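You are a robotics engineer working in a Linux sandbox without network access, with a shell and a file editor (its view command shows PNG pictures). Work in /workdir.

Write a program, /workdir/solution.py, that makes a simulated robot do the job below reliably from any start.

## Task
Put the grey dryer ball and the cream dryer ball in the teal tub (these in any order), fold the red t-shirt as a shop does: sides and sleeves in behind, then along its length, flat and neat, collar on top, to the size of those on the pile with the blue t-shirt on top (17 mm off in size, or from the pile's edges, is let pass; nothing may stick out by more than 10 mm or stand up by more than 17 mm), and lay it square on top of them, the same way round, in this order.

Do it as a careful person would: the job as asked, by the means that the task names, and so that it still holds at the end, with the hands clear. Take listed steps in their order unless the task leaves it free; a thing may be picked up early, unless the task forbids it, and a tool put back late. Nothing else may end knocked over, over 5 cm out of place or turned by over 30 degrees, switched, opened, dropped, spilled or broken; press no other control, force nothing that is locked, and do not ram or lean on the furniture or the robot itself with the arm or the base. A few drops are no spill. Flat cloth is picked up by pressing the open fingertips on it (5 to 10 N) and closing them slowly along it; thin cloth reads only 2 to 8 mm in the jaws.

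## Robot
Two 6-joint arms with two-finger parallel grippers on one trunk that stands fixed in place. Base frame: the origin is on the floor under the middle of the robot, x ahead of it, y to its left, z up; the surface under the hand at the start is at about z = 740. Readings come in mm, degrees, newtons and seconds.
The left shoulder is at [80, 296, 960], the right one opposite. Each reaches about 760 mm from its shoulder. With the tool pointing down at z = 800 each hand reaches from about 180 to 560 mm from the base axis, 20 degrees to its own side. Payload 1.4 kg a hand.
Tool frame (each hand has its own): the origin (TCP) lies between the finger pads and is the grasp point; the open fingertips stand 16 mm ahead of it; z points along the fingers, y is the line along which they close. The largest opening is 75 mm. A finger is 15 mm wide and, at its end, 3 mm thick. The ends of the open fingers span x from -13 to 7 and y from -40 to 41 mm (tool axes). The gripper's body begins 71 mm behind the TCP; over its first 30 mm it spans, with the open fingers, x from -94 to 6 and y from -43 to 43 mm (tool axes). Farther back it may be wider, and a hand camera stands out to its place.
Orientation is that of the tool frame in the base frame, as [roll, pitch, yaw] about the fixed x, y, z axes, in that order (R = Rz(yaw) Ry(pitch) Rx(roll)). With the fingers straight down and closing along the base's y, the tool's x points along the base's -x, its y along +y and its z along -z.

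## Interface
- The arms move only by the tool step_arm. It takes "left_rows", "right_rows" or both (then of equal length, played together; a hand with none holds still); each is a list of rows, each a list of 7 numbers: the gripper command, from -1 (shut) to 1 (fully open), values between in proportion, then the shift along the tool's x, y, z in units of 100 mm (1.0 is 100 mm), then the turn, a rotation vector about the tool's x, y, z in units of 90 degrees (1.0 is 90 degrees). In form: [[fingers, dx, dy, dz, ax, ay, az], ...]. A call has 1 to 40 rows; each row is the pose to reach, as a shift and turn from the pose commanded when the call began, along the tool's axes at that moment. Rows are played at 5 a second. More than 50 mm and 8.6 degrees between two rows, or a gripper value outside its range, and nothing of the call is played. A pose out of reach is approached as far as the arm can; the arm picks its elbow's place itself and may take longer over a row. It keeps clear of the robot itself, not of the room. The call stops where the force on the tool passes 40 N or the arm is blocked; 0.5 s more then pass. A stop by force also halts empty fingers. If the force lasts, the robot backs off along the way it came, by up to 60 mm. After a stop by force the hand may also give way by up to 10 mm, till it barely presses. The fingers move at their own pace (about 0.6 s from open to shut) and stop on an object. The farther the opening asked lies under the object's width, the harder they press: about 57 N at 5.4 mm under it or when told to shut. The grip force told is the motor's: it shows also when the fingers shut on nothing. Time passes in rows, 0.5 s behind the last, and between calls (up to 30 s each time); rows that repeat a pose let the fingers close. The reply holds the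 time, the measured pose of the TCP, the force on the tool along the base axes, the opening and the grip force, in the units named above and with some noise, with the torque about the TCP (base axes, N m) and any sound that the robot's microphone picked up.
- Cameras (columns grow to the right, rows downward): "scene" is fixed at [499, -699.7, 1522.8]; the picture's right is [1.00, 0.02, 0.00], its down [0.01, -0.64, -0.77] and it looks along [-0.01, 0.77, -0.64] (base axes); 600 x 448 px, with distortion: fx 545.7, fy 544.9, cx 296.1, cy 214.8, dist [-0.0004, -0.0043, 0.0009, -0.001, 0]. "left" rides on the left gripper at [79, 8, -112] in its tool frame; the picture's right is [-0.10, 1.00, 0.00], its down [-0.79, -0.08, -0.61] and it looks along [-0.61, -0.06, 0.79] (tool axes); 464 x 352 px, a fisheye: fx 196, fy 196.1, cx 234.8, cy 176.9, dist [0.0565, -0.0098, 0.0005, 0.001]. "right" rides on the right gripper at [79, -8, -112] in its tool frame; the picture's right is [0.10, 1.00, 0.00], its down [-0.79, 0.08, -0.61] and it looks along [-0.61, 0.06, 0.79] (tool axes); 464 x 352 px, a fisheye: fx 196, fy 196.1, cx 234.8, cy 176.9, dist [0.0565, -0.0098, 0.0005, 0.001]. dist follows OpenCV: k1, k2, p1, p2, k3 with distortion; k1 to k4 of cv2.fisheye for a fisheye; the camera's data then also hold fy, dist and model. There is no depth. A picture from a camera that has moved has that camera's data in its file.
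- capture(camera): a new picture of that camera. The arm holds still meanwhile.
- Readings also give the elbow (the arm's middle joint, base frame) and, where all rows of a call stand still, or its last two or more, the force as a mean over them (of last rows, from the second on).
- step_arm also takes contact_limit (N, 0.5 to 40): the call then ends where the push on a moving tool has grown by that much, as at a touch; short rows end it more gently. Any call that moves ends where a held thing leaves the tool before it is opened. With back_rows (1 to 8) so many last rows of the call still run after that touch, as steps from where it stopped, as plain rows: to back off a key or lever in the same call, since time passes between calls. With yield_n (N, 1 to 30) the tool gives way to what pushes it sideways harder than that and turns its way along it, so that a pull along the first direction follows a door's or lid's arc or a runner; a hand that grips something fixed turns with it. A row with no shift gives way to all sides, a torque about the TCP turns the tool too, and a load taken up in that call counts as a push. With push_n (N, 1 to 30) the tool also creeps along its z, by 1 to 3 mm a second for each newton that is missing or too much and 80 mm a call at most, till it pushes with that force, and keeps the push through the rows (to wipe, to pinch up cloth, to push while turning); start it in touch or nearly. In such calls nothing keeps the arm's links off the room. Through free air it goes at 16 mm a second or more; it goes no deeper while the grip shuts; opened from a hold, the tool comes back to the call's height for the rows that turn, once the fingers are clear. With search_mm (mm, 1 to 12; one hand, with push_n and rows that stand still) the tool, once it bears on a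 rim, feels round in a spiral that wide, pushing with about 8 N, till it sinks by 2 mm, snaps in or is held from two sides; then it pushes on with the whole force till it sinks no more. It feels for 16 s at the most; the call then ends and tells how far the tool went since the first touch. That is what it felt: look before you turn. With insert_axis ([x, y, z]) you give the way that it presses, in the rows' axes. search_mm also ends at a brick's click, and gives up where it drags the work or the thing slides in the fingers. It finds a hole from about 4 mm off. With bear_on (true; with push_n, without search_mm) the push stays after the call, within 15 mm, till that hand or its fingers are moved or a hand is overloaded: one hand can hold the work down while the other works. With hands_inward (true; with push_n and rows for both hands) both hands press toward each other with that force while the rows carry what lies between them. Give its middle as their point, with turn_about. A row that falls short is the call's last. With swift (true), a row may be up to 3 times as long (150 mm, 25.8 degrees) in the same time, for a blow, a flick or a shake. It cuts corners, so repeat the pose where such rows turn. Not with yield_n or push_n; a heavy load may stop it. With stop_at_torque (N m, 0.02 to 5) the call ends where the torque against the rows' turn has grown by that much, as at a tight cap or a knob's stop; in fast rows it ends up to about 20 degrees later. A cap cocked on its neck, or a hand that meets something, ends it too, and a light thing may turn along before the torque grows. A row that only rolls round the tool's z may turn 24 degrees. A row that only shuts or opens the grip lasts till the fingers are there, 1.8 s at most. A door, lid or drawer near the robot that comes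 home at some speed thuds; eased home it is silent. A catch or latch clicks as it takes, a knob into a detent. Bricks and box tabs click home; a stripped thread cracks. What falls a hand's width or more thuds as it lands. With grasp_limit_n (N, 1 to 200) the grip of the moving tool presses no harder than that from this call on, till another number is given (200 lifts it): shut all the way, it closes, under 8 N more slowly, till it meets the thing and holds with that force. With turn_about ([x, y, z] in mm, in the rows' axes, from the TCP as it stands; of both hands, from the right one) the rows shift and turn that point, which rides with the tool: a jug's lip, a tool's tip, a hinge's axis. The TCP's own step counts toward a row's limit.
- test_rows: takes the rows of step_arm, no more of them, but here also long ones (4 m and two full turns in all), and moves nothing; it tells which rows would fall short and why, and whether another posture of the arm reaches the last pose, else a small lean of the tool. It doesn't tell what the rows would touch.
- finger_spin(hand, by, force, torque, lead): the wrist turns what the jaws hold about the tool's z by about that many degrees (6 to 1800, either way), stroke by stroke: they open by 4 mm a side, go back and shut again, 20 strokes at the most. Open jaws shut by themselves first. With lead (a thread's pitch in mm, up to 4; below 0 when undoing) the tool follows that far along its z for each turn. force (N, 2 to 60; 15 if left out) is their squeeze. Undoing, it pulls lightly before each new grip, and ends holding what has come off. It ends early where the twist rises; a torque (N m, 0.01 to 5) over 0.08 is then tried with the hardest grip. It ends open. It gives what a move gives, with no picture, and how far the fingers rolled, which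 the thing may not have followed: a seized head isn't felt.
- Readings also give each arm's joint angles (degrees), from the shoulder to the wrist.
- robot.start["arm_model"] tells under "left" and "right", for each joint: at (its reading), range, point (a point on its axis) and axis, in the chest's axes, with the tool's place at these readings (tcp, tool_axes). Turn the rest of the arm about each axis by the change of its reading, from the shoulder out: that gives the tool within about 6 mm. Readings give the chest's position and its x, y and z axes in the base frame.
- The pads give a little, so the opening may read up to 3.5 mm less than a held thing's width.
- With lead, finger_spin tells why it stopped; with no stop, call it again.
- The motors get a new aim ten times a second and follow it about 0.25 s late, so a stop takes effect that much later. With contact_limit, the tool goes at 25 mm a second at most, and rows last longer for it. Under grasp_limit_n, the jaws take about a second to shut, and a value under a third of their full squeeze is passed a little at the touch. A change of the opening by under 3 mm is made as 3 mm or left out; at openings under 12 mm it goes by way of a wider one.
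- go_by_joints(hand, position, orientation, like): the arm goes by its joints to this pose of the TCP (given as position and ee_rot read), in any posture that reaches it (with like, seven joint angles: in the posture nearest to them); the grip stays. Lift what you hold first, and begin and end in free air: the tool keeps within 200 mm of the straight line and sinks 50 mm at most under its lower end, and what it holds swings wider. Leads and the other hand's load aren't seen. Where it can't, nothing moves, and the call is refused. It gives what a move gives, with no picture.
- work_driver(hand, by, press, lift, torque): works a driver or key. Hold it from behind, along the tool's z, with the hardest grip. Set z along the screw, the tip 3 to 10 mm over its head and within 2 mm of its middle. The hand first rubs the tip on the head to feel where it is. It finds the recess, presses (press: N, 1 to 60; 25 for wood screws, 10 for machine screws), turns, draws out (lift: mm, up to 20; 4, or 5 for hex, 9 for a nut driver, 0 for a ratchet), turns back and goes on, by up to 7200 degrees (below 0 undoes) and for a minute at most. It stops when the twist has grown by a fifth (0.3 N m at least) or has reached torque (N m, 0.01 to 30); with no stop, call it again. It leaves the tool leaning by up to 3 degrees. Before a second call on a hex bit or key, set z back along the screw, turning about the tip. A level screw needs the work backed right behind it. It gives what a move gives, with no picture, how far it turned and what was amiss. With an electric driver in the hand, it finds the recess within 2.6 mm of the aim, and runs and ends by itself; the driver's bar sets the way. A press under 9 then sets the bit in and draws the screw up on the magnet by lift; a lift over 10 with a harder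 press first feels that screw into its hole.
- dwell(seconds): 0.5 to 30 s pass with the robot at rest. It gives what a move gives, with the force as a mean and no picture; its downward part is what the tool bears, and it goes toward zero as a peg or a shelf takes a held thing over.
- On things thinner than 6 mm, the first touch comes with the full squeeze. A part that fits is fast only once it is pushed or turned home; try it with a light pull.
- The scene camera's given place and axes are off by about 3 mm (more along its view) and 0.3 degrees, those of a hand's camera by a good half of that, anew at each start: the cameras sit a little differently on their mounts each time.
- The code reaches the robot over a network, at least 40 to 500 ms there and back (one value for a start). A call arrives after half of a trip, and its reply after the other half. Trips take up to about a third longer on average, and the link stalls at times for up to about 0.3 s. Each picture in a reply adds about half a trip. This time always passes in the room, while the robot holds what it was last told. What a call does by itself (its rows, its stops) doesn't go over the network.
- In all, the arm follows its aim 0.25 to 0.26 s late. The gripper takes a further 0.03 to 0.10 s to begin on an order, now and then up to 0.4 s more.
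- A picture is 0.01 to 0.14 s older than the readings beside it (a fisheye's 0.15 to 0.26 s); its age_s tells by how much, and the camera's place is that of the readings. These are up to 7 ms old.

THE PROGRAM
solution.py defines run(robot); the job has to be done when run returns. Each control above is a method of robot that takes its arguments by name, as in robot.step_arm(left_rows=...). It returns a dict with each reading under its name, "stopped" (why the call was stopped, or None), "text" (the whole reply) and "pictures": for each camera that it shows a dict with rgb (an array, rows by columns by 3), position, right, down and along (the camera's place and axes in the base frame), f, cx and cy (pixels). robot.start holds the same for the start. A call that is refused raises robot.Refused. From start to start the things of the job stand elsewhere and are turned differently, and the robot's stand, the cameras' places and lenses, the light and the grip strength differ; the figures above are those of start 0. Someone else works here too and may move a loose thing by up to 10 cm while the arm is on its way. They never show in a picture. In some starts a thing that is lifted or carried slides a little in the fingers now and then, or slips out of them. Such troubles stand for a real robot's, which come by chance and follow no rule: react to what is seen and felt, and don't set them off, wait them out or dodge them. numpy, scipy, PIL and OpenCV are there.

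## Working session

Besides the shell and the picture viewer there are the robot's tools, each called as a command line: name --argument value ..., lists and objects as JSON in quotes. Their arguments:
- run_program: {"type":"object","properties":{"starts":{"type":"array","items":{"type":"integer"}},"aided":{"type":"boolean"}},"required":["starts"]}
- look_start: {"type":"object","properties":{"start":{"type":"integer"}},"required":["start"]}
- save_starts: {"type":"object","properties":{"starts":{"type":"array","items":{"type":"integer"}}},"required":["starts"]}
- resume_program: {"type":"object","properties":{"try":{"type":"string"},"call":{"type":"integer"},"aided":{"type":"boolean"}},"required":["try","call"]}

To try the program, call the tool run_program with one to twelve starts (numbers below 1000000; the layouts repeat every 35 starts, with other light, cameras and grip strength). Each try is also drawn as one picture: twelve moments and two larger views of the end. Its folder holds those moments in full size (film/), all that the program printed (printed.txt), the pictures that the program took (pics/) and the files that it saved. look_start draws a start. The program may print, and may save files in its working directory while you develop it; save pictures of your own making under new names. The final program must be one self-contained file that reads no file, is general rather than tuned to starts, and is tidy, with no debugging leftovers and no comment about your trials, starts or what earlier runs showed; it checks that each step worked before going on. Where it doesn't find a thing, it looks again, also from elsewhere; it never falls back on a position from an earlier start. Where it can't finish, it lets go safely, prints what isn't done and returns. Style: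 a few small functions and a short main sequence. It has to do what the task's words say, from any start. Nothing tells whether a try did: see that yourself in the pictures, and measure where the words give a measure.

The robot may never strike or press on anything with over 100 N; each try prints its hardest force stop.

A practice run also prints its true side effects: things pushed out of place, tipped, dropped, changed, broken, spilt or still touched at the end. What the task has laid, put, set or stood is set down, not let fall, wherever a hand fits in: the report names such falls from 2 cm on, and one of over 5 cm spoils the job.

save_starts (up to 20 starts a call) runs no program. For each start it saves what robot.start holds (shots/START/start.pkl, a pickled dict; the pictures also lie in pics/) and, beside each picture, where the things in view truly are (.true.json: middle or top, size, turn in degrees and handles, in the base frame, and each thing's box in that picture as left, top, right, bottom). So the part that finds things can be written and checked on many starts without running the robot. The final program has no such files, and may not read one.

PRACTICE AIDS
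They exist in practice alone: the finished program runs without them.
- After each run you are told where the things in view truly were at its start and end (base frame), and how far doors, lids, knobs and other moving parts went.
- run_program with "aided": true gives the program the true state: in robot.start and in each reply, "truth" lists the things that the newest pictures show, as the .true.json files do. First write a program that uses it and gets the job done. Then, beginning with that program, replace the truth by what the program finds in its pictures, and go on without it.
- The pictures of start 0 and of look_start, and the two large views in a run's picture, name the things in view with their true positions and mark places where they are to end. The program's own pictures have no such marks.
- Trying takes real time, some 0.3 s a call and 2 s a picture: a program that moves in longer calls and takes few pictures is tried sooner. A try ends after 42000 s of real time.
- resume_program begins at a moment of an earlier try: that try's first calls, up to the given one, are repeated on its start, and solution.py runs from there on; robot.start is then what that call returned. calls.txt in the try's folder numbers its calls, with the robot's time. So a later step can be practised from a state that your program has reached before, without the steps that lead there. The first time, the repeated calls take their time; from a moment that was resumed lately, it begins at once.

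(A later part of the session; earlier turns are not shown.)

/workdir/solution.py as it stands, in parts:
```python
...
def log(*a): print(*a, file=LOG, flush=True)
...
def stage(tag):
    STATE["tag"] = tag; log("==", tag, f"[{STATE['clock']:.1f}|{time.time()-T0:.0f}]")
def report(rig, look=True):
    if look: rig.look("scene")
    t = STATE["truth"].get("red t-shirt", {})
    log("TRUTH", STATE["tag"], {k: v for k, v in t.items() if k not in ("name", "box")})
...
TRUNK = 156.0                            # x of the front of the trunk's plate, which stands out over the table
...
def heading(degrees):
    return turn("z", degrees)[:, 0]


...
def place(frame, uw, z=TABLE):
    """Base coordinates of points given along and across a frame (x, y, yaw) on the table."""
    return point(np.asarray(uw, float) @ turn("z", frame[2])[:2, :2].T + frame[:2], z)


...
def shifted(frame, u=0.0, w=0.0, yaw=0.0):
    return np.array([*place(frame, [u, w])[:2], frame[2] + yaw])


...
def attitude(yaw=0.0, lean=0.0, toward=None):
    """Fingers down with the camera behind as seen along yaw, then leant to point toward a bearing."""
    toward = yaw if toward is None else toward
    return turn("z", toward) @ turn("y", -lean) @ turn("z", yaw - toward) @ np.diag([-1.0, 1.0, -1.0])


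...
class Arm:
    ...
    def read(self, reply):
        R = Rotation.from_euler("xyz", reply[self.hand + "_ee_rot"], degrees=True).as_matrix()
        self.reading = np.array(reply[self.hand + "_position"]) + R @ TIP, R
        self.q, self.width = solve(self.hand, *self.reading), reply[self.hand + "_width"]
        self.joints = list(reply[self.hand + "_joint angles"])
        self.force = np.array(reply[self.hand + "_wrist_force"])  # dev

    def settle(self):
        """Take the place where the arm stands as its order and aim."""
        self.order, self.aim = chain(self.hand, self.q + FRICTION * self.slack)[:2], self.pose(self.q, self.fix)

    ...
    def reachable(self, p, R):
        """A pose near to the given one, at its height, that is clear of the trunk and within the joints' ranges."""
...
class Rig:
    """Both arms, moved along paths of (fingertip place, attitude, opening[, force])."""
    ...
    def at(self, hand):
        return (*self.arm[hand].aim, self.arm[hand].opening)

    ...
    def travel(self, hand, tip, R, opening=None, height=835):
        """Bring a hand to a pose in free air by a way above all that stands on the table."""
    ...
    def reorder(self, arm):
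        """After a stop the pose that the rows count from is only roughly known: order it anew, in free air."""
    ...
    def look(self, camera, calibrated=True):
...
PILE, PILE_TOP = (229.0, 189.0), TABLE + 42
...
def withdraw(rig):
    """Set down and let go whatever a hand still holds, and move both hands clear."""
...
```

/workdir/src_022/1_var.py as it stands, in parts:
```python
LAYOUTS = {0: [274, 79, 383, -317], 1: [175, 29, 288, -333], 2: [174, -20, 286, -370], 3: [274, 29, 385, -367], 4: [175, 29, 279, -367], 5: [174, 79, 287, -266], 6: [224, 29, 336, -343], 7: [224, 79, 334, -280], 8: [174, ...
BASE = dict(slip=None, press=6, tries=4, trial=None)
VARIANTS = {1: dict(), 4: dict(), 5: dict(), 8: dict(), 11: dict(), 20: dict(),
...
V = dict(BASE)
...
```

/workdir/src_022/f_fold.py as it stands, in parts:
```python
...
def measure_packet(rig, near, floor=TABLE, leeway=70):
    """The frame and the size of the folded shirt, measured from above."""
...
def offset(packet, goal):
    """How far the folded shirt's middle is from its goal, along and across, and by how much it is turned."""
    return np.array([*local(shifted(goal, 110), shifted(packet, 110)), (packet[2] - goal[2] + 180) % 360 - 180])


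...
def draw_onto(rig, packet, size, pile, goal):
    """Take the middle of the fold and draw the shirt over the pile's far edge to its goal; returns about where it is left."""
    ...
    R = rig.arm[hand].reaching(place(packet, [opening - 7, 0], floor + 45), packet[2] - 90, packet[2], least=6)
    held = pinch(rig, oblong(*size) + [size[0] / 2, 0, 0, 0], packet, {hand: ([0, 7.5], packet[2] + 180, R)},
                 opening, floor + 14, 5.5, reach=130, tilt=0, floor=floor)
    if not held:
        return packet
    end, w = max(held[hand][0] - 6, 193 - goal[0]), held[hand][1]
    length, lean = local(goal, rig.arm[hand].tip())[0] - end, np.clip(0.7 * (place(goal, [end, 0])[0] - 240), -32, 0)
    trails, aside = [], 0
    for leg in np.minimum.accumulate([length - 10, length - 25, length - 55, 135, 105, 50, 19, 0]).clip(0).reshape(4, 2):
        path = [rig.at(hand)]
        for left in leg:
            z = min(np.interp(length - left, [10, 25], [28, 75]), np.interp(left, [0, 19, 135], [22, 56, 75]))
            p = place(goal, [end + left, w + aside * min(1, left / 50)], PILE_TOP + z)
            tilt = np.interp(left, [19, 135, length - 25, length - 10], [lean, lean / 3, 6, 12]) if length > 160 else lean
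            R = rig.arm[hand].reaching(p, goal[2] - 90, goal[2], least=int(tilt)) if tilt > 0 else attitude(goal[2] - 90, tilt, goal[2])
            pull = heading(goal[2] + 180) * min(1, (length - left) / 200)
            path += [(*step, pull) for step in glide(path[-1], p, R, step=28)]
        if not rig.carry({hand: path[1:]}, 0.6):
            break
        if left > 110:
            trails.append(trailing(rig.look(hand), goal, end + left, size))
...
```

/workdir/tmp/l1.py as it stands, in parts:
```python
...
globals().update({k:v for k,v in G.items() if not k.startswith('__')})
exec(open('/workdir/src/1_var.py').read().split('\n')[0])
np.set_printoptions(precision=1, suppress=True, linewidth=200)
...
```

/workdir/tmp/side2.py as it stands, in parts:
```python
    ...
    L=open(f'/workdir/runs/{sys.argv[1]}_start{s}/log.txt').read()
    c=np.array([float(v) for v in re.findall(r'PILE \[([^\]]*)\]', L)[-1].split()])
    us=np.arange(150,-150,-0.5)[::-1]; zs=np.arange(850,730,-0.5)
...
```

```bash
cd /workdir && cat src/c_arm.py src/d_cal.py src/e_ball.py src/g_run.py
```

```text
# ---------------------------------------------------------------- arms

STIFFNESS = np.array([80, 80, 80, 10, 10, 10.0])    # of the joints, N m per radian
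FRICTION = np.array([0.1, 0.5, 0.33, 0.3, 0, 0.3])  # degrees by which each joint trails its order
PARK = {hand: (np.array([270.0, 450 * side, 960]), attitude(25 * side)) for hand, side in SIDE.items()}


def sag(q):
    return np.array([0, 0, 0, 0.8 * np.cos(np.radians(q[1] + q[2] + q[3] - 90)), 0, 0])


class Arm:
    """One arm's readings and its calibration: joint offsets, a shift, and its camera's shift and turn."""

    def __init__(self, hand, reply):
        self.hand, self.fix, self.slack, self.opening = hand, np.zeros(15), np.zeros(6), 75.0
        self.read(reply)
        self.settle()
        self.astray = False

    def read(self, reply):
        R = Rotation.from_euler("xyz", reply[self.hand + "_ee_rot"], degrees=True).as_matrix()
        self.reading = np.array(reply[self.hand + "_position"]) + R @ TIP, R
        self.q, self.width = solve(self.hand, *self.reading), reply[self.hand + "_width"]
        self.joints = list(reply[self.hand + "_joint angles"])
        self.force = np.array(reply[self.hand + "_wrist_force"])  # dev

    def settle(self):
        """Take the place where the arm stands as its order and aim."""
        self.order, self.aim = chain(self.hand, self.q + FRICTION * self.slack)[:2], self.pose(self.q, self.fix)

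    def pose(self, q, fix):
        tip, R = chain(self.hand, q + fix[:6] + sag(q))[:2]
        return tip + fix[6:9], R

    def tip(self):
        return self.pose(self.q, self.fix)[0]

    def motors(self, tip, R):
        q = solve(self.hand, tip - self.fix[6:9], R) - self.fix[:6]
        return q - sag(q)

    def leeway(self, tip, R):
        """Degrees to the nearest end of a joint's safe range; below zero beyond it."""
        q = self.motors(tip, R)
        return min(q[2] - 35, 172 - q[2], 85 - abs(q[3]), 85 - abs(q[4]), 115 - abs(q[5]))

    def reaches(self, tip, R, spare=0):
        return self.leeway(tip, R) >= spare

    def clears_trunk(self, tip, R):
        """Whether the camera stays off the trunk's plate while the fingertips press down."""
        tip, R = chain(self.hand, self.motors(tip - 20 * UP, R))[:2]
        x, _, z = tip + R @ CAMERA
        return np.hypot(max(x - TRUNK, 0), max(z - 855, 0)) > 34

    def reaching(self, p, yaw=None, toward=None, least=0, spare=4):
        """The most upright attitude in which the fingertips reach a point, leant by least where the trunk allows."""
        leans = [*range(least, 58, 2), *range(least - 2, -1, -2)]
        choices = [attitude(bearing(self.hand, p) if yaw is None else yaw, lean, toward) for lean in leans]
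        return max(choices, key=lambda R: min(self.leeway(p, R), spare) - 20 * (not self.clears_trunk(p, R)))

    def upright(self, p, yaw, near, spare=4):
        """Like reaching, but leant to point at the trunk where the point is nearer to it than x = near."""
        return attitude(yaw, max(0.6 * (p[0] - near), -30), 0) if p[0] < near else self.reaching(p, yaw, spare=spare)

    def reachable(self, p, R):
        """A pose near to the given one, at its height, that is clear of the trunk and within the joints' ranges."""
        p = np.array([max(p[0], min(270, p[0] + p[2] - 790)), p[1], p[2]])
        for _ in range(60):
            if self.motors(p, R)[2] < 48:
                p = p - 6 * heading(bearing(self.hand, p))
        limit = np.array([180, 180, 180, 83, 80, 108])
        return self.pose(np.clip(self.motors(p, R), -limit, limit), self.fix)

    def camera(self, picture, fix):
        """A picture of this hand's camera with the camera's calibrated place."""
        (tip, R), (tip0, R0) = self.pose(picture["q"], fix), chain(self.hand, picture["q"])[:2]
        return dict(picture, position=tip + R @ (R0.T @ (picture["position"] - tip0) + fix[9:12]),
                    axes=picture["axes"] @ (R @ rotvec(fix[12:15]) @ R0.T).T)

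    def orders(self, path):
        """What to order so that the fingertips follow a path and push with the forces that it names."""
        last, orders = self.motors(*self.aim), [(*self.order, self.opening)]
        for tip, R, opening, *force in path:
            q = self.motors(tip, R)
            if not self.reaches(tip, R, -5): log("  OUT OF RANGE", self.hand, tip, q)  # dev
            self.slack, last = np.clip(self.slack + (q - last) / 0.3, -1, 1), q
            if force:
                tip, _, points, axes = chain(self.hand, q)
                q = q + np.degrees(np.cross(axes, tip - points) @ force[0] / 1000 / STIFFNESS)
            orders.append((*chain(self.hand, q + FRICTION * self.slack)[:2], opening))
        return orders

    def rows(self, orders):
        p0, R0 = self.order
        return [[float(np.clip(opening / 37.5 - 1, -1, 1)), *map(float, R0.T @ (p - R @ TIP - p0 + R0 @ TIP) / 100),
                 *map(float, angles(R0.T @ R) / 90)] for p, R, opening in orders]


def row_count(a, b):
    return int(max(np.linalg.norm(b[0] - b[1] @ TIP - a[0] + a[1] @ TIP) / 49.5,
                   np.linalg.norm(angles(a[1].T @ b[1])) / 8.3)) + 1


class Rig:
    """Both arms, moved along paths of (fingertip place, attitude, opening[, force])."""

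    def __init__(self, robot):
        self.robot = robot
        self.arm = {hand: Arm(hand, robot.start) for hand in SIDE}

    def at(self, hand):
        return (*self.arm[hand].aim, self.arm[hand].opening)

    def play(self, paths, **options):
        """Play the hands' paths together; False if that was stopped or fell short."""
        n = max(map(len, paths.values()))
        coarse = {hand: self.arm[hand].orders(path + path[-1:] * (n - len(path))) for hand, path in paths.items()}
        parts = [max(row_count(v[i], v[i + 1]) for v in coarse.values()) for i in range(n)]
        fine = {hand: [(*between(v[i], v[i + 1], (k + 1) / parts[i]), v[i + 1][2]) for i in range(n) for k in range(parts[i])]
                for hand, v in coarse.items()}
        for i in range(0, sum(parts), 40):
            reply = self.robot.step_arm(**{hand + "_rows": self.arm[hand].rows(v[i:i + 40]) for hand, v in fine.items()}, **options)
            for arm in self.arm.values():
                arm.read(reply)
            for hand, v in fine.items():
                *self.arm[hand].order, self.arm[hand].opening = v[i:i + 40][-1]
                self.arm[hand].aim = paths[hand][-1][:2]
            trace(self, reply, paths)  # dev
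            if reply["stopped"] or "short by" in reply["text"]:
                for hand in paths:
                    self.arm[hand].slack *= not reply["stopped"]     # a stop makes the reading the order
                    self.arm[hand].settle()
                    self.arm[hand].astray = True
                return False
        return True

    def passed(self, paths):
        """How many steps of their paths the hands have made."""
        return 1 + int(np.argmin([sum(np.linalg.norm(path[:i + 1][-1][0] - self.arm[hand].tip()) for hand, path in paths.items())
                                  for i in range(max(map(len, paths.values())))]))

    def carry(self, paths, least):
        """Play paths, going on after a stop; False once jaws have closed to less than least."""
        for _ in range(3):
            if sabotage(self, paths): return False  # dev
            arrived = self.play(paths)
            if min(self.arm[hand].width for hand in paths) < least:
                return False
            if arrived:
                break
            paths = {hand: path[self.passed(paths):] or path[-1:] for hand, path in paths.items()}
        return True

    def go(self, hand, tip=None, R=None, opening=None, step=40.0, **options):
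        return self.play({hand: glide(self.at(hand), tip, R, opening, step)}, **options)

    def travel(self, hand, tip, R, opening=None, height=835):
        """Bring a hand to a pose in free air by a way above all that stands on the table."""
        arm = self.arm[hand]
        for _ in range(3):
            path = [self.at(hand)]
            if np.linalg.norm((tip - path[0][0])[:2]) > 40 or np.linalg.norm(angles(R.T @ path[0][1])) > 40:
                if path[0][0][2] < height - 10:
                    path += glide(path[-1], *arm.reachable(point(path[0][0], height), path[0][1]))
                path += swing(hand, path[-1], *arm.reachable(point(tip, max(tip[2], height)), R), opening)
            if self.play({hand: path[1:] + glide(path[-1], tip, R, opening)}):
                return self.reorder(arm)

    def reorder(self, arm):
        """After a stop the pose that the rows count from is only roughly known: order it anew, in free air."""
        if arm.astray:
            tip, R = arm.order
            with suppress(self.robot.Refused):
                arm.read(self.robot.go_by_joints(hand=arm.hand, position=(tip - R @ TIP).tolist(), like=arm.joints,
                                                 orientation=Rotation.from_matrix(R).as_euler("xyz", degrees=True).tolist()))
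                arm.astray = False
                log("  reordered", arm.hand, arm.tip() - arm.aim[0])  # dev

    def park(self, *hands):
        for hand in hands:
            if np.linalg.norm(self.at(hand)[0] - PARK[hand][0]) > 20:
                self.travel(hand, *PARK[hand])

    def gather(self, goals, opening):
        """Bring hands to their poses one after the other."""
        self.park(*list(goals)[1:])
        for hand, (tip, R) in goals.items():
            self.travel(hand, tip, R, opening)

    def look(self, camera, calibrated=True):
        reply = self.robot.capture(camera=camera)
        picture = develop(reply["pictures"][camera])
        if camera in SIDE:
            arm = self.arm[camera]
            picture["q"] = arm.q
            picture["whole"] = np.clip(picture["rgb"] * 160, 0, 255).astype(np.uint8)  # dev
            hide_gripper(picture, *arm.reading, arm.width, arm.width > arm.opening + 30)
            if calibrated:
                picture = arm.camera(picture, arm.fix)
        keep(self, camera, picture, reply)  # dev
        return picture

    def look_down(self, centre, hand=None, yaw=None, z=930):
        """A picture from above a place, taken by the nearer hand."""
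        hand = hand or nearer(centre)
        self.park(HAND[-SIDE[hand]])
        self.travel(hand, *self.arm[hand].reachable(point(centre, z), attitude(bearing(hand, centre) if yaw is None else yaw)), 75)
        return self.look(hand)


def nearer(p):
    return "left" if p[1] > 0 else "right"



# ---------------------------------------------------------------- the flat shirt, and calibration on it

# Half of the shirt's outline, along from the hem and across from the middle.
HALF = np.array([[0, 166.5], [263.5, 166.5], [249.5, 205], [338, 262], [348.5, 252.5], [399.5, 165.5],
                 [437, 73.6], [443, 63], [451.5, 54], [440.5, 34], [436, 9]])
FOLDED_HALF = np.vstack([[[0, 87], [429, 93]], HALF[6:]])
PILE, PILE_TOP = (229.0, 189.0), TABLE + 42
PILE_HALF = np.array([[-113, 76], [-100, 84], [0, 88], [77, 91], [91, 60], [103, 48], [93, 12]])
TUB, TUB_TOP = (160.0, 100.0), TABLE + 45
SURVEY = [((300, 200, 930), 0, 0), ((450, 190, 830), 0, -60), ((540, 120, 830), 28, 0), ((540, -20, 830), 40, 0),
          ((400, 20, 830), 15, 70), ((270, -120, 830), 10, 60), ((320, 40, 830), 35, 0), ((330, 330, 880), 5, -70)]
SEARCH = [(350, 150), (500, 300), (330, 400), (450, 520), (480, 100)]


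def outline(*folded):
    """The shirt's rim with these sides (1 left, -1 right) folded in."""
    return mirrored(*(FOLDED_HALF if side in folded else HALF for side in (1, -1)))


def views(rig, first):
    """Pictures of the whole table: the scene camera's, then each hand's from several places."""
    rig.park(*SIDE)
    yield rig.look("scene")
    for hand in (first, HAND[-SIDE[first]]):
        for x, y in SEARCH:
            yield rig.look_down((x, y * SIDE[hand]), hand, z=970)


def sightings(rig, colour, model, z, hand, near):
    """Where a thing may be: first where it is expected, then wherever a picture of the table shows it."""
    if near is not None:
        yield near
    for picture in views(rig, hand):
        frame = find_shape(picture, colour, model, z, np.array([480, 0, 0 if near is None else near[2]]), 700)
        if frame is not None:
            yield frame


def locate(rig, what, colour, model, top, hand, near):
    """The frame of a thing, measured from right above it."""
    for frame in sightings(rig, colour, model, top - 12, hand, near):
        for _ in range(3):
            guess, frame = frame, find_shape(rig.look_down(frame - [0, 30, 0], hand, -90, z=top + 180), colour, model, top, frame, 260)
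            if frame is None:
                break
            if np.linalg.norm((frame - guess)[:2]) < 35:
                return frame
    raise Trouble(f"the {what} was not found")


def find_pile(rig, near=None):
    return locate(rig, "pile", "blue", mirrored(PILE_HALF, PILE_HALF), PILE_TOP - 6, "right", near)


def find_tub(rig, near=None):
    tub = locate(rig, "teal tub", "teal", oblong(*TUB), TUB_TOP, "left", near)
    return np.array([*tub[:2], (tub[2] + 90) % 180 - 90])


def find_flat_shirt(*pictures):
    edge = np.vstack([border(picture, "red", (480, 0), 480, TABLE + 3) for picture in pictures])
    if len(edge) < 100:
        return None
    low, high = np.percentile(edge[:, :2], [1, 99], axis=0)
    frame, support = max((fit(edge, outline(), [high[0] - 450, y, 0]) for y in (low[1] + 262, high[1] - 262)), key=lambda f: f[1])
    log("  flat", frame, support)  # dev
    return frame if support > 450 else None


def match_rim(picture, frame):
    """Points of the flat shirt's outline that a picture shows, with their pixels and the border's normals there."""
    edge = border(picture, "red", place(frame, [225, 0]), 340, TABLE + 3)
    if len(edge) < 100:
        return None
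    near, partners = pair(edge, outline(), fit(edge, outline(), frame, (60, 40, 25, 18))[0], 18)
    edge = edge[near]
    pixels = project(picture, point(edge, TABLE + 3))
    along = project(picture, point(edge[:, :2] + edge[:, [3, 2]] * [1, -1], TABLE + 3)) - pixels
    return partners, pixels, unit(along)[:, ::-1] * [1, -1]


def survey(rig):
    """Each hand's pictures of the flat shirt from many postures."""
    shots = []
    for hand, side in SIDE.items():
        for p, lean, roll in SURVEY:
            p = np.array(p, float) * [1, side, 1]
            rig.go(hand, p, attitude(bearing(hand, p) + roll * side, lean, bearing(hand, p)))
            shots.append((rig.arm[hand], rig.look(hand, calibrated=False)))
        rig.park(hand)
    return shots


def calibrate(rig):
    """Find each arm's joint and camera errors from its own pictures of the flat shirt; returns the shirt's frame."""
    for most in (200, 400):
        overviews = [rig.look("scene")]
        rig.park(*SIDE)
        overviews.append(rig.look("scene"))
        shots = survey(rig)
        frames = (find_flat_shirt(*pictures) for pictures in [overviews] + [[picture] for _, picture in shots])
        frame = next((frame for frame in frames if frame is not None), None)
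        if frame is not None:
            frame, misfit = adjust(rig, shots, frame)
            if misfit < most:
                return frame
    raise Trouble("the red t-shirt was not found lying flat")


def adjust(rig, shots, seen):
    """Set the arms' calibrations so that all pictures agree on the shirt; returns its frame and the misfit left."""
    spread = np.array([1, 1, 1, 3, 2.5, 2.5, 6, 6, 6, 1.2, 1.2, 1.2, 0.25, 0.25, 0.25] * 2 + [10, 10, 0.3])
    v = np.zeros(33)

    def fix(v, arm):
        return v[:15] if arm.hand == "left" else v[15:30]

    def misfit(v):
        gaps, priors = [], v.copy()
        for arm, picture, (partners, pixels, normals) in matches:
            shown = project(arm.camera(picture, fix(v, arm)), place(seen + v[30:], partners[:, :2], TABLE + 3))
            gaps.append(((shown - pixels) * normals).sum(1))
        for arm in rig.arm.values():
            home = solve(arm.hand, [300, 300 * SIDE[arm.hand], 940], attitude())
            fix(priors, arm)[6:9] = arm.pose(home, fix(v, arm))[0] - chain(arm.hand, home)[0]
        gaps = [np.sign(g) * np.sqrt(np.log1p(g * g / scale ** 2) * 12 / len(g)) * scale for g in gaps]
        return np.concatenate(gaps + [priors / spread])

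    for scale in (6, 3, 1.5):
        matches = [(arm, picture, match_rim(arm.camera(picture, fix(v, arm)), seen + v[30:])) for arm, picture in shots]
        matches = [(arm, picture, [part[::3] for part in m]) for arm, picture, m in matches if m and len(m[0]) > 90]
        result = least_squares(misfit, v, x_scale=spread, max_nfev=10)
        v = result.x
        log("cal", len(matches), round(result.cost, 1), v[:15], v[15:30], v[30:])  # dev
    for arm in rig.arm.values():
        arm.fix = fix(v, arm)
        arm.aim = arm.pose(solve(arm.hand, *arm.order) - FRICTION * arm.slack, arm.fix)
    return seen + v[30:], result.cost + 50 * max(0, len(shots) - 3 - len(matches))



# ---------------------------------------------------------------- the dryer balls

DEEP = 8        # how far the fingertips reach past a ball's middle


def room(p, tub, pile):
    return np.minimum(gap(p, tub, TUB), gap(p, pile, PILE))


def ball_attitude(arm, p, tub, pile):
    """An attitude for taking a ball that keeps the open hand off the tub, the pile and the trunk."""
    def merit(option):
        roll, R = option
        clearance = min(room(p + R[:, 1] * w, tub, pile) for w in (-55, 55))
        nearest = min((p + R @ [x, y, -75])[0] for x in (-94, 6) for y in (-62, 62))
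        return min(clearance, 25) - abs(roll) / 6 - 100 * (not arm.reaches(p + R[:, 2] * DEEP, R)) + 3 * min(0, nearest - 165)

    out = bearing(arm.hand, p)
    return max(((roll, arm.upright(p + 45 * UP + 8 * heading(out), out + roll, 270, 10)) for roll in range(-75, 76, 25)), key=merit)[1]


def take_ball(rig, hand, p, tub, pile):
    """Take the ball that lies at about p; False if there is none or it is not in the jaws."""
    rig.park(HAND[-SIDE[hand]])
    for _ in range(4):
        R = ball_attitude(rig.arm[hand], p, tub, pile)
        rig.travel(hand, p - R[:, 2] * 25 + 30 * UP, R, 75)
        picture = rig.look(hand)
        expected, p = p, find_ball(picture, p, 135, lambda at: gap(at, tub, TUB) > 0)
        if p is None:
            return False
        if np.linalg.norm(p - expected) < 15:
            break
    if (tint(sample(picture, lattice(p, 40, 40, TABLE)), "red") > 0).any():
        p = p + unit(picture["position"] - p) * 4 + 2 * UP
    path = glide(rig.at(hand), p - R[:, 2] * 30) + glide((p - R[:, 2] * 30, R, 75), p + R[:, 2] * DEEP, step=14)
    if rig.play({hand: path + path[-1:]}):
        rig.play({hand: [(*rig.at(hand)[:2], 0)] * 7}, grasp_limit_n=25)
    if 38 < rig.arm[hand].width < 60:
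        return True
    release_ball(rig, hand, 75)
    return False


def release_ball(rig, hand, opening):
    p, R, _ = rig.at(hand)
    rig.play({hand: [(p, R, opening)] * 3 + glide((p, R, opening), p - R[:, 2] * 30 + 40 * UP, step=20)}, grasp_limit_n=200)


def carry_ball(rig, hand, goal, R, tub, pile):
    """Carry the ball, as low as the things on the table allow, to above a place; False if it was lost."""
    tip, R0, _ = rig.at(hand)
    start = (tip - R0[:, 2] * DEEP, R0, 0)
    path = [(point(p, TABLE + BALL + 42 + 18 * np.clip((95 - room(p, tub, pile)) / 30, 0, 1)) + Rp[:, 2] * DEEP, Rp, 0)
            for p, Rp, _ in [start] + glide(start, goal, R, step=24)]
    return rig.carry({hand: glide(rig.at(hand), path[0][0], step=15) + path[1:]}, 35)


def set_ball_down(rig, hand, goal, R):
    above = glide(rig.at(hand), point(goal + R[:, 2] * DEEP, rig.at(hand)[0][2]), R, step=15)
    rig.play({hand: above + glide(above[-1], goal + R[:, 2] * DEEP, step=12)})
    release_ball(rig, hand, 63)


def fetch_ball(rig, relay, tub, pile, least):
    """Get a ball from the table into the left hand; the right hand first brings it to relay where that is needed."""
    for picture in views(rig, "right"):
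        p = find_ball(picture, (480, 0), 650, lambda at: room(at, tub, pile) > 10, least)
        if p is not None and radius("left", p) > max(min(590, p[0] + 230), radius("right", p)):
            if not take_ball(rig, "right", p, tub, pile):
                continue
            R = rig.arm["right"].reaching(relay + 60 * UP)
            if not carry_ball(rig, "right", relay, R, tub, pile):
                release_ball(rig, "right", 75)
                return False
            set_ball_down(rig, "right", relay, R)
            p = point(relay, TABLE + BALL)
        if p is not None and take_ball(rig, "left", p, tub, pile):
            return True
    return False


def put_in_tub(rig, along, tub, pile):
    """Set the ball in the left hand down in the tub, so far along from its middle."""
    for _ in range(3):
        goal = place(tub, [along, 0], TABLE + BALL + 7)
        R = rig.arm["left"].reaching(goal + 60 * UP, tub[2])
        if not carry_ball(rig, "left", goal, R, tub, pile):
            return release_ball(rig, "left", 75)
        seen = find_shape(rig.look("left"), "teal", oblong(*TUB), TUB_TOP, tub, 220)
        expected, tub = tub, tub if seen is None else np.array([*seen[:2], (seen[2] + 90) % 180 - 90])
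        if np.linalg.norm((tub - expected)[:2]) < 15:
            break
    set_ball_down(rig, "left", place(tub, [along, 0], goal[2]), R)


def balls_in_tub(picture, tub):
    balls = []
    for _ in range(2):
        p = find_ball(picture, tub, 90, lambda at: np.all(
            [gap(at, tub, TUB) < -12] + [np.linalg.norm(at - ball, axis=-1) > 42 for ball in balls], axis=0))
        if p is not None:
            balls.append(p)
    return balls


def stow_balls(rig, shirt, pile):
    """Put both balls in the tub and return the tub's frame."""
    tub, relay = None, np.array([420, 0.6 * shirt[1], TABLE + BALL + 6])
    for least in (0.62, 0.62, 0.62, 0.58, 0.54, 0.5, 0.5):
        tub = find_tub(rig, tub)
        inside = balls_in_tub(rig.look("left"), tub)
        if len(inside) == 2:
            return tub
        if fetch_ball(rig, relay, tub, pile, least):
            put_in_tub(rig, -42 if inside and local(tub, inside[0])[0] > 0 else 42, tub, pile)
    raise Trouble("the two balls are not both in the tub")


# ---------------------------------------------------------------- the job

def withdraw(rig):
    """Set down and let go whatever a hand still holds, and move both hands clear."""
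    for hand, arm in rig.arm.items():
        if arm.opening < 10:
            rig.go(hand, point(arm.aim[0], TABLE + 8), step=10, contact_limit=8)
            p, R, _ = rig.at(hand)
            rig.play({hand: [(p, R, 60)] * 3 + [(p + 40 * UP, R, 60)]}, grasp_limit_n=200)
    for _ in range(2):      # one hand may be in the other's way at first
        rig.park(*SIDE)


def run(robot):
    rig = Rig(robot)
    to_do = ["the dryer balls in the tub", "the shirt's sides folded in", "the shirt folded along its length", "the shirt square on the pile"]
    try:
        shirt = calibrate(rig)
        pile = find_pile(rig)
        choose(shirt, pile, rig)  # dev
        tub = stow_balls(rig, shirt, pile)
        to_do.pop(0)
        stage("flat")  # dev
        strip = fold_sides(rig, shirt)
        to_do.pop(0)
        stage("centre")  # dev
        packet = fold_length(rig, strip, shirt[0], tub, pile)
        to_do.pop(0)
        stage("behind")  # dev
        lay_on_pile(rig, packet, pile)
        stage("end")  # dev
    except (Trouble, robot.Refused) as trouble:
        print(f"Stopped because {trouble}. Not done: {'; '.join(to_do)}.")
        log("TROUBLE", trouble)  # dev
    withdraw(rig)
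    report(rig)  # dev
```

```bash
cd /workdir && grep -n "FIX" runs/022_start390/log.txt; awk '/== behind/,0' runs/022_start390/log.txt | cut -c1-260 | head -90; sed -n 150,185p runs/022_start390/calls.txt | cut -c1-200; cat tmp/m10.py
```

```text
49:FIX {'left': [0.732, 1.001, -0.438, -2.681, -0.435, -0.493, -12.118, -1.555, 5.434, -0.297, 0.147, -1.109, -0.127, -0.409, -0.018], 'right': [-0.687, 0.323, 1.566, 3.289, -0.8, -2.55, 21.309, 8.232, 3.855, 1.182, -0.593, -0.975, 0.463, -0.367, 0.027]}
== behind [348.8|2663]
[349.9|2667] travel/play r at [472.7 -23.6 922. ] err [ 0.1 -0.3  2. ] rot [ 0.2 -0.  -0.2] F [2.  0.3 1.2] w 74.9
  pic 51 right measure_packet behind
  packet [418.8  47.2  -5. ] [220.5 188.8] tips [ -1.6 231.7 -96.8  96.3]
TRUTH behind {'centre': [523.0, 40.0, 753.0], 'corners': [[631.0, -61.0, 752.0], [649.0, 112.0, 754.0], [432.0, 144.0, 752.0], [416.0, -42.0, 763.0]], 'top_z': 775.0, 'own_corners': [[584.0, 56.0, 749.0], [580.0, 18.0, 747.0], [545.0, 27.0, 746.0], [566.0, -7.
[353.9|2681] travel/play r at [ 284.8 -294.   955.9] err [ 0.9  0.3 -0.1] rot [-0.2  0.   0.4] F [3.1 0.8 2.8] w 74.9
  pic 52 right locate behind
  shape blue [ 283.6 -265.3    4. ] 558
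  OFF [  8.8 285.1  -9. ]
[358.0|2696] travel/play r at [531.   37.3 817.4] err [ 2.6 -0.4  2.4] rot [ 0.6 -0.4  0.2] F [-11.3  -9.5  -1.4] w 74.9
[363.1|2955] slide/play r at [ 537.8 -245.1  810.5] err [-1.7  2.3 -4.5] rot [0.5 1.  0.2] F [-8.3  0.3 -3. ] w 74.9
[367.1|2965] travel/play r at [ 539.7 -276.2  918.3] err [ 0.2  1.2 -1.7] rot [-0.2  0.3  0.3] F [ 1.   0.6 -1. ] w 74.9
  pic 53 right measure_packet behind
  packet [ 423.6 -251.3    3.9] [222.9 188.1] tips [ -1.9 234.6 -96.1  97.2]
TRUTH behind {'centre': [530.0, -238.0, 752.0], 'corners': [[437.0, -335.0, 762.0], [653.0, -320.0, 751.0], [642.0, -147.0, 753.0], [424.0, -149.0, 753.0]], 'top_z': 775.0, 'own_corners': [[588.0, -211.0, 750.0], [590.0, -251.0, 747.0], [554.0, -247.0, 747.0],
[370.8|2978] travel/play r at [ 284.7 -295.8  956. ] err [ 1.  -0.5  0. ] rot [-0.2  0.4  0.3] F [2.6 0.4 2.4] w 74.9
  pic 54 right locate behind
  shape blue [ 284.3 -265.4    4. ] 564
  OFF [-6.6  4.2 -0.1]
  PILE [ 284.3 -265.4    4. ] goal [ 177.8 -272.9    4. ]
== draw [370.8|2979]
[373.2|2986] travel/play r at [ 435.8 -244.5  785.2] err [ 0.8 -1.4 -0.8] rot [-0.1 -0.2 -0.3] F [-0.3 -0.6  2.6] w 36.0
  pic 55 right pinch draw
  local right [-6.4  2.7  0. ] 262 tilt [0. 0. 0.] True
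[374.9|3024] pinch/play r at [ 427.5 -242.4  740. ] err [-1.2 -2.  -1. ] rot [-0.3  0.5 -0.2] F [ 0.4 -1.2  9.2] w 36.0
[376.5|3089] pinch/play r at [ 445.7 -243.4  741.3] err [ 0.3 -2.2  0.3] rot [-0.2 -0.1 -0.2] F [-7.3  0.2  7.4] w 9.0
  held {'right': array([28.7,  5.5])}
[378.1|3149] carry/play r at [ 416.6 -249.4  854. ] err [-4.5  0.9 -3. ] rot [0.  0.6 0.4] F [-0.4 -0.1 -3.8] w 3.6
  pic 56 right draw_onto draw
  trailing -5.793460931799359 46
TRUTH draw {'centre': [467.0, -252.0, 783.0], 'corners': [[394.0, -328.0, 843.0], [572.0, -346.0, 748.0], [570.0, -168.0, 754.0], [379.0, -172.0, 835.0]], 'top_z': 874.0, 'own_corners': [[510.0, -230.0, 749.0], [509.0, -270.0, 747.0], [475.0, -262.0, 751.0], [
  aside 7.821172257929135
[379.8|3224] carry/play r at [ 333.  -248.7  856.4] err [-1.1 -0.1 -0.6] rot [0.2 0.5 0.1] F [ 0.3  0.  -0.8] w 3.6
  pic 57 right draw_onto draw
  trailing -0.8594653828857446 38
TRUTH draw {'centre': [401.0, -253.0, 791.0], 'corners': [[324.0, -333.0, 845.0], [501.0, -349.0, 751.0], [503.0, -167.0, 742.0], [310.0, -167.0, 836.0]], 'top_z': 875.0, 'own_corners': [[445.0, -231.0, 750.0], [442.0, -271.0, 748.0], [413.0, -263.0, 765.0], [
  aside 4.614075151135285
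[381.3|3285] carry/play r at [ 247.5 -257.1  843.7] err [-2.1  0.6  0.6] rot [0.3 0.4 0.5] F [ 1.5 -0.6 -0.5] w 3.6
[382.6|3350] carry/play r at [ 197.6 -264.6  805.7] err [-2.5  1.2  1.7] rot [0.3 0.6 0.1] F [0.7 1.8 1.6] w 3.6
[384.1|3398] draw_onto/play r at [ 219.7 -264.2  869.7] err [-1.2  0.2  0.9] rot [0.1 0.2 0.2] F [ 0.2 -1.6 -3.2] w 27.7
[385.7|3401] travel/play r at [ 286.6 -295.7  961. ] err [-0.9 -0.5 -1. ] rot [-0.2  0.3  0.2] F [ 0.4  1.6 -2.2] w 74.9
  pic 58 right measure_packet draw
  packet [ 176.3 -271.     4.8] [206.5 184.6] tips [ -2.7 216.1 -94.9  95.8]
TRUTH draw {'centre': [289.0, -261.0, 793.0], 'corners': [[197.0, -353.0, 806.0], [410.0, -347.0, 775.0], [385.0, -163.0, 766.0], [180.0, -180.0, 794.0]], 'top_z': 817.0, 'own_corners': [[349.0, -233.0, 791.0], [352.0, -272.0, 788.0], [317.0, -269.0, 789.0], [
  OFF [-1.4  3.6  0.8]
== square [385.7|3403]
[387.6|3408] travel/play r at [ 222.  -320.6  861.1] err [1.3 1.8 1.1] rot [0.  0.1 0. ] F [3.1 0.8 1.3] w 39.6
[389.2|3472] nudge/play r at [ 224.6 -323.3  795.1] err [ 3.8 -0.8  5.1] rot [ 0.  -0.5  0.4] F [ 0.9 -0.5 16.1] w 39.2
  nudge [ 220.8 -322.4  790. ] [0. 0. 0.] 0
[390.8|3556] nudge/play r at [ 224.  -322.5  859. ] err [-0.6  0.7 -1. ] rot [0.4 0.2 0.2] F [ 0.4 -0.3 -2.2] w 39.6
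  pic 59 right square_up square
TRUTH square {'centre': [289.0, -262.0, 793.0], 'corners': [[195.0, -355.0, 802.0], [410.0, -348.0, 774.0], [385.0, -163.0, 766.0], [180.0, -181.0, 794.0]], 'top_z': 816.0, 'own_corners': [[349.0, -233.0, 791.0], [351.0, -272.0, 788.0], [317.0, -269.0, 789.0],
[392.8|3563] travel/play r at [ 212.4 -213.8  860.3] err [ 0.9 -1.   0.3] rot [-0.4 -0.  -0.2] F [ 4.2  0.6 -0.5] w 39.6
[394.4|3622] nudge/play r at [ 213.8 -212.9  797.5] err [ 2.3 -0.   7.5] rot [-0.1 -0.  -0.1] F [-0.1 -2.1 18. ] w 39.2
  nudge [ 211.5 -212.8  790. ] [0. 0. 0.] 0
[396.0|3705] nudge/play r at [ 214.1 -212.   860. ] err [ 0.3  0.9 -0. ] rot [ 0.1 -0.  -0.1] F [ 0.2 -0.3 -3.2] w 39.6
  pic 60 right square_up square
TRUTH square {'centre': [289.0, -261.0, 792.0], 'corners': [[195.0, -354.0, 802.0], [409.0, -347.0, 774.0], [384.0, -162.0, 766.0], [178.0, -180.0, 790.0]], 'top_z': 814.0, 'own_corners': [[349.0, -232.0, 791.0], [351.0, -272.0, 788.0], [316.0, -269.0, 789.0],
[397.7|3710] travel/play r at [ 287.1 -293.9  961.8] err [-0.5  1.3 -0.2] rot [0.3 0.1 0.2] F [-0.5  1.3 -1.7] w 74.9
  pic 61 right measure_packet square
  packet [ 176.2 -271.2    4.7] [205.6 184.7] tips [ -3.4 214.9 -94.9  95.1]
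TRUTH square {'centre': [289.0, -261.0, 792.0], 'corners': [[195.0, -354.0, 802.0], [409.0, -347.0, 774.0], [384.0, -162.0, 766.0], [178.0, -180.0, 790.0]], 'top_z': 814.0, 'own_corners': [[349.0, -232.0, 791.0], [351.0, -272.0, 788.0], [316.0, -269.0, 789.0],
  OFF [-1.5  3.2  0.7]
[401.2|3720] travel/play r at [331.3 -26.7 788.1] err [-2.5 -1.8 -2.2] rot [ 0.4  0.4 -0.2] F [-1.5 -5.1  1.6] w 74.9
  pic 62 right lay_on_pile square
TRUTH square {'centre': [289.0, -261.0, 792.0], 'corners': [[195.0, -354.0, 802.0], [409.0, -347.0, 774.0], [384.0, -162.0, 766.0], [178.0, -180.0, 790.0]], 'top_z': 814.0, 'own_corners': [[349.0, -232.0, 791.0], [351.0, -272.0, 788.0], [316.0, -269.0, 789.0],
TROUBLE the folded shirt does not match the pile's edges
[406.3|3734] travel/play r at [ 268.2 -449.4  959. ] err [-1.8  0.6 -1. ] rot [-0.3  0.7 -0.1] F [ 3.4 -0.2 -0.1] w 74.9
  pic 63 scene report square
TRUTH square {'centre': [289.0, -261.0, 792.0], 'corners': [[195.0, -354.0, 802.0], [409.0, -347.0, 774.0], [384.0, -162.0, 766.0], [178.0, -180.0, 790.0]], 'top_z': 814.0, 'own_corners': [[349.0, -232.0, 791.0], [351.0, -272.0, 788.0], [316.0, -269.0, 789.0],
150 344.0 s step_arm
151 348.8 s step_arm
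152 348.8 s capture
153 349.9 s step_arm
154 350.0 s capture
155 353.9 s step_arm
156 353.9 s capture
157 358.0 s step_arm
158 363.1 s step_arm
159 367.1 s step_arm
160 367.2 s capture
161 370.8 s step_arm
162 370.9 s capture
163 373.2 s step_arm
164 373.3 s capture
165 374.9 s step_arm
166 376.5 s step_arm
167 378.1 s step_arm
168 378.1 s capture
169 379.8 s step_arm
170 379.8 s capture
171 381.3 s step_arm
172 382.6 s step_arm
173 384.1 s step_arm
174 385.7 s step_arm
175 385.8 s capture
176 387.6 s step_arm
177 389.2 s step_arm
178 390.8 s step_arm
179 390.8 s capture
180 392.8 s step_arm
181 394.4 s step_arm
182 396.0 s step_arm
183 396.1 s capture
184 397.7 s step_arm
185 397.8 s capture
import sys,re,glob; sys.path.insert(0,'/workdir/dev')
from vw import *
for d in sys.argv[1:]:
    fs=sorted(glob.glob(f'/workdir/runs/{d}/p[0-9]*.pkl'))[-22:]
    out=[];b0=None
    for f in fs:
        p=pickle.load(open(f,'rb'))
        if p['stage'] not in ('behind','draw','square') or 'folded blue t-shirt' not in p['truth']: continue
        b=p['truth']['folded blue t-shirt']; c=np.array(b['centre'])
        if b0 is None: b0=c
        if p['stage']=='behind': continue
        out.append(f"{p['tag'][:5]} {int(c[0]-b0[0])},{int(c[1]-b0[1])},{int(c[2]-b0[2])}")
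    L=open(f'/workdir/runs/{d}/log.txt').read()
    seg=L[L.find('== draw'):]
    ws=re.findall(r'(pinch|carry)/play r at \[([^\]]*)\] err \[([^\]]*)\].*F \[([^\]]*)\] w ([\d.]+)',seg)
    print(d, ' | '.join(out[:5]), 'w', [w[4] for w in ws[1:6]], 'tops', re.findall(r"'top_z': (\d+)",seg)[:3])
```

```bash
cd /workdir && python - <<'E'
import re
s=open('src/f_fold.py').read()
old='''    for leg in np.minimum.accumulate([length - 10, length - 25, length - 55, 135, 105, 50, 19, 0]).clip(0).reshape(4, 2):
        path = [rig.at(hand)]
        for left in leg:
            z = min(np.interp(length - left, [10, 25], [28, 75]), np.interp(left, [0, 19, 135], [22, 56, 75]))
'''
new='''    for leg in np.split(np.minimum.accumulate([length - 10, length - 25, length - 55, 135, *V["lefts"]]).clip(0), [2, 4, 6]):
        path = [rig.at(hand)]
        for left in leg:
            z = min(np.interp(length - left, [10, 25, 55, 130], [28, 75, 75, 150]), np.interp(left, *V["arc"]))
'''
assert old in s
s=s.replace(old,new)
open('src/f_fold.py','w').write(s)
s=open('src/1_var.py').read()
s=s.replace('BASE = dict(slip=None, press=6, tries=4, trial=None)','''ARCS = dict(A=dict(lefts=[105, 50, 19, 0], arc=([0, 19, 135], [22, 56, 75])),
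            B=dict(lefts=[100, 45, 19, 8, 0], arc=([0, 8, 19, 45, 100, 170], [22, 55, 80, 102, 108, 75])),
            C=dict(lefts=[100, 65, 36, 17, 6, 0], arc=([0, 6, 17, 36, 65, 100, 135, 170], [22, 52, 82, 113, 140, 135, 105, 75])))
BASE = dict(slip=None, press=6, tries=4, trial=None, **ARCS["A"])''')
open('src/1_var.py','w').write(s)
E
cat > src/h_resume.py <<'E'


def run(robot):
    rig = Rig(robot)
    V.update(ARCS[ARC])
    for h, a in rig.arm.items():
        a.fix = np.array(FIX[h]); a.settle(); a.astray = True
    rig.reorder(rig.arm["right"])
    pile, packet, size = (np.array(v) for v in SEEN)
    goal = shifted(pile, max(-3 - size[0] / 2, TRUNK + 15 - pile[0] + abs(heading(pile[2])[1]) * size[1] / 2))
    stage("behind"); rig.look("scene"); report(rig, False)
    stage("draw")
    packet = measure_packet(rig, draw_onto(rig, packet, size, pile, goal), PILE_TOP)[0]
    log("  OFF", offset(packet, goal))
    rig.travel("right", *rig.arm["right"].reachable(place(pile, [70, 240], 790), attitude(-45, 45)), 75); rig.look("right")
    withdraw(rig)
    report(rig)
E
cat > res.sh <<'E'
#!/bin/sh
# usage: res.sh RUN_startN ARC
cd /workdir && ./build.sh && cat src/h_resume.py >> solution.py && python - "$1" "$2" <<'P' >> solution.py
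import sys,re
L=open(f'/workdir/runs/{sys.argv[1]}/log.txt').read()
print("FIX =", re.search(r"FIX (\{.*\})",L).group(1))
pre=L[:L.find('== draw')]
num=lambda t:[float(x) for x in t.split()]
pile=num(re.findall(r"PILE \[([^\]]*)\]",pre)[-1])
pk=re.findall(r"packet \[([^\]]*)\] \[([^\]]*)\]",pre)[-1]
print("SEEN =",[pile,num(pk[0]),num(pk[1])])
print(f"ARC = {sys.argv[2]!r}")
P
E
chmod +x res.sh && ./res.sh 022_start390 B && tail -22 solution.py && python -m py_compile solution.py
```

```text
    withdraw(rig)
    report(rig)  # dev


def run(robot):
    rig = Rig(robot)
    V.update(ARCS[ARC])
    for h, a in rig.arm.items():
        a.fix = np.array(FIX[h]); a.settle(); a.astray = True
    rig.reorder(rig.arm["right"])
    pile, packet, size = (np.array(v) for v in SEEN)
    goal = shifted(pile, max(-3 - size[0] / 2, TRUNK + 15 - pile[0] + abs(heading(pile[2])[1]) * size[1] / 2))
    stage("behind"); rig.look("scene"); report(rig, False)
    stage("draw")
    packet = measure_packet(rig, draw_onto(rig, packet, size, pile, goal), PILE_TOP)[0]
    log("  OFF", offset(packet, goal))
    rig.travel("right", *rig.arm["right"].reachable(place(pile, [70, 240], 790), attitude(-45, 45)), 75); rig.look("right")
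    withdraw(rig)
    report(rig)
FIX = {'left': [0.732, 1.001, -0.438, -2.681, -0.435, -0.493, -12.118, -1.555, 5.434, -0.297, 0.147, -1.109, -0.127, -0.409, -0.018], 'right': [-0.687, 0.323, 1.566, 3.289, -0.8, -2.55, 21.309, 8.232, 3.855, 1.182, -0.593, -0.975, 0.463, -0.367, 0.027]}
SEEN = [[284.3, -265.4, 4.0], [423.6, -251.3, 3.9], [222.9, 188.1]]
ARC = 'B'
```

resume_program --try "022_start390" --call 162 --aided true

```text
start 390: the program ran to its end; ended at 395 s after 19 calls; force stops 0; side effects: none; picture: runs/023_start390/film.png
truly, at the start (base frame, mm): grey dryer ball middle [385.0, 298.0, 764.0], turned -102.0 degrees; teal tub top [420.0, 430.0, 744.0], turned -90.0 degrees; cream dryer ball middle [494.0, -268.0, 764.0], turned -87.0 degrees; red t-shirt middle [406.0, 80.0, 742.0], its own corners (two of the hem, then the upper outer ends) [[174.0, -87.0, 742.0], [175.0, 246.0, 742.0], [521.0, 332.0, 743.0], [521.0, -173.0, 743.0]], the middle of its top edge [609.0, 80.0, 742.0], 100% lying open; folded blue t-shirt middle [287.0, -266.0, 771.0], turned -87.0 degrees; folded yellow t-shirt middle [287.0, -261.0, 750.0], turned -89.0 degrees; teal tub middle [420.0, 430.0, 762.0], turned -90.0 degrees
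truly, at the end (base frame, mm): grey dryer ball middle [469.0, 432.0, 768.0], turned -102.0 degrees; teal tub top [420.0, 430.0, 744.0], turned -90.0 degrees; cream dryer ball middle [376.0, 433.0, 768.0], turned -12.0 degrees; red t-shirt middle [284.0, -264.0, 794.0], its own corners (two of the hem, then the upper outer ends) [[343.0, -236.0, 791.0], [343.0, -277.0, 789.0], [310.0, -273.0, 788.0], [342.0, -305.0, 796.0]], the middle of its top edge [407.0, -258.0, 771.0], 30% lying open; teal tub middle [420.0, 430.0, 762.0], turned -90.0 degrees; folded blue t-shirt middle [287.0, -266.0, 771.0], turned -87.0 degrees; folded yellow t-shirt middle [287.0, -261.0, 750.0], turned -89.0 degrees
```

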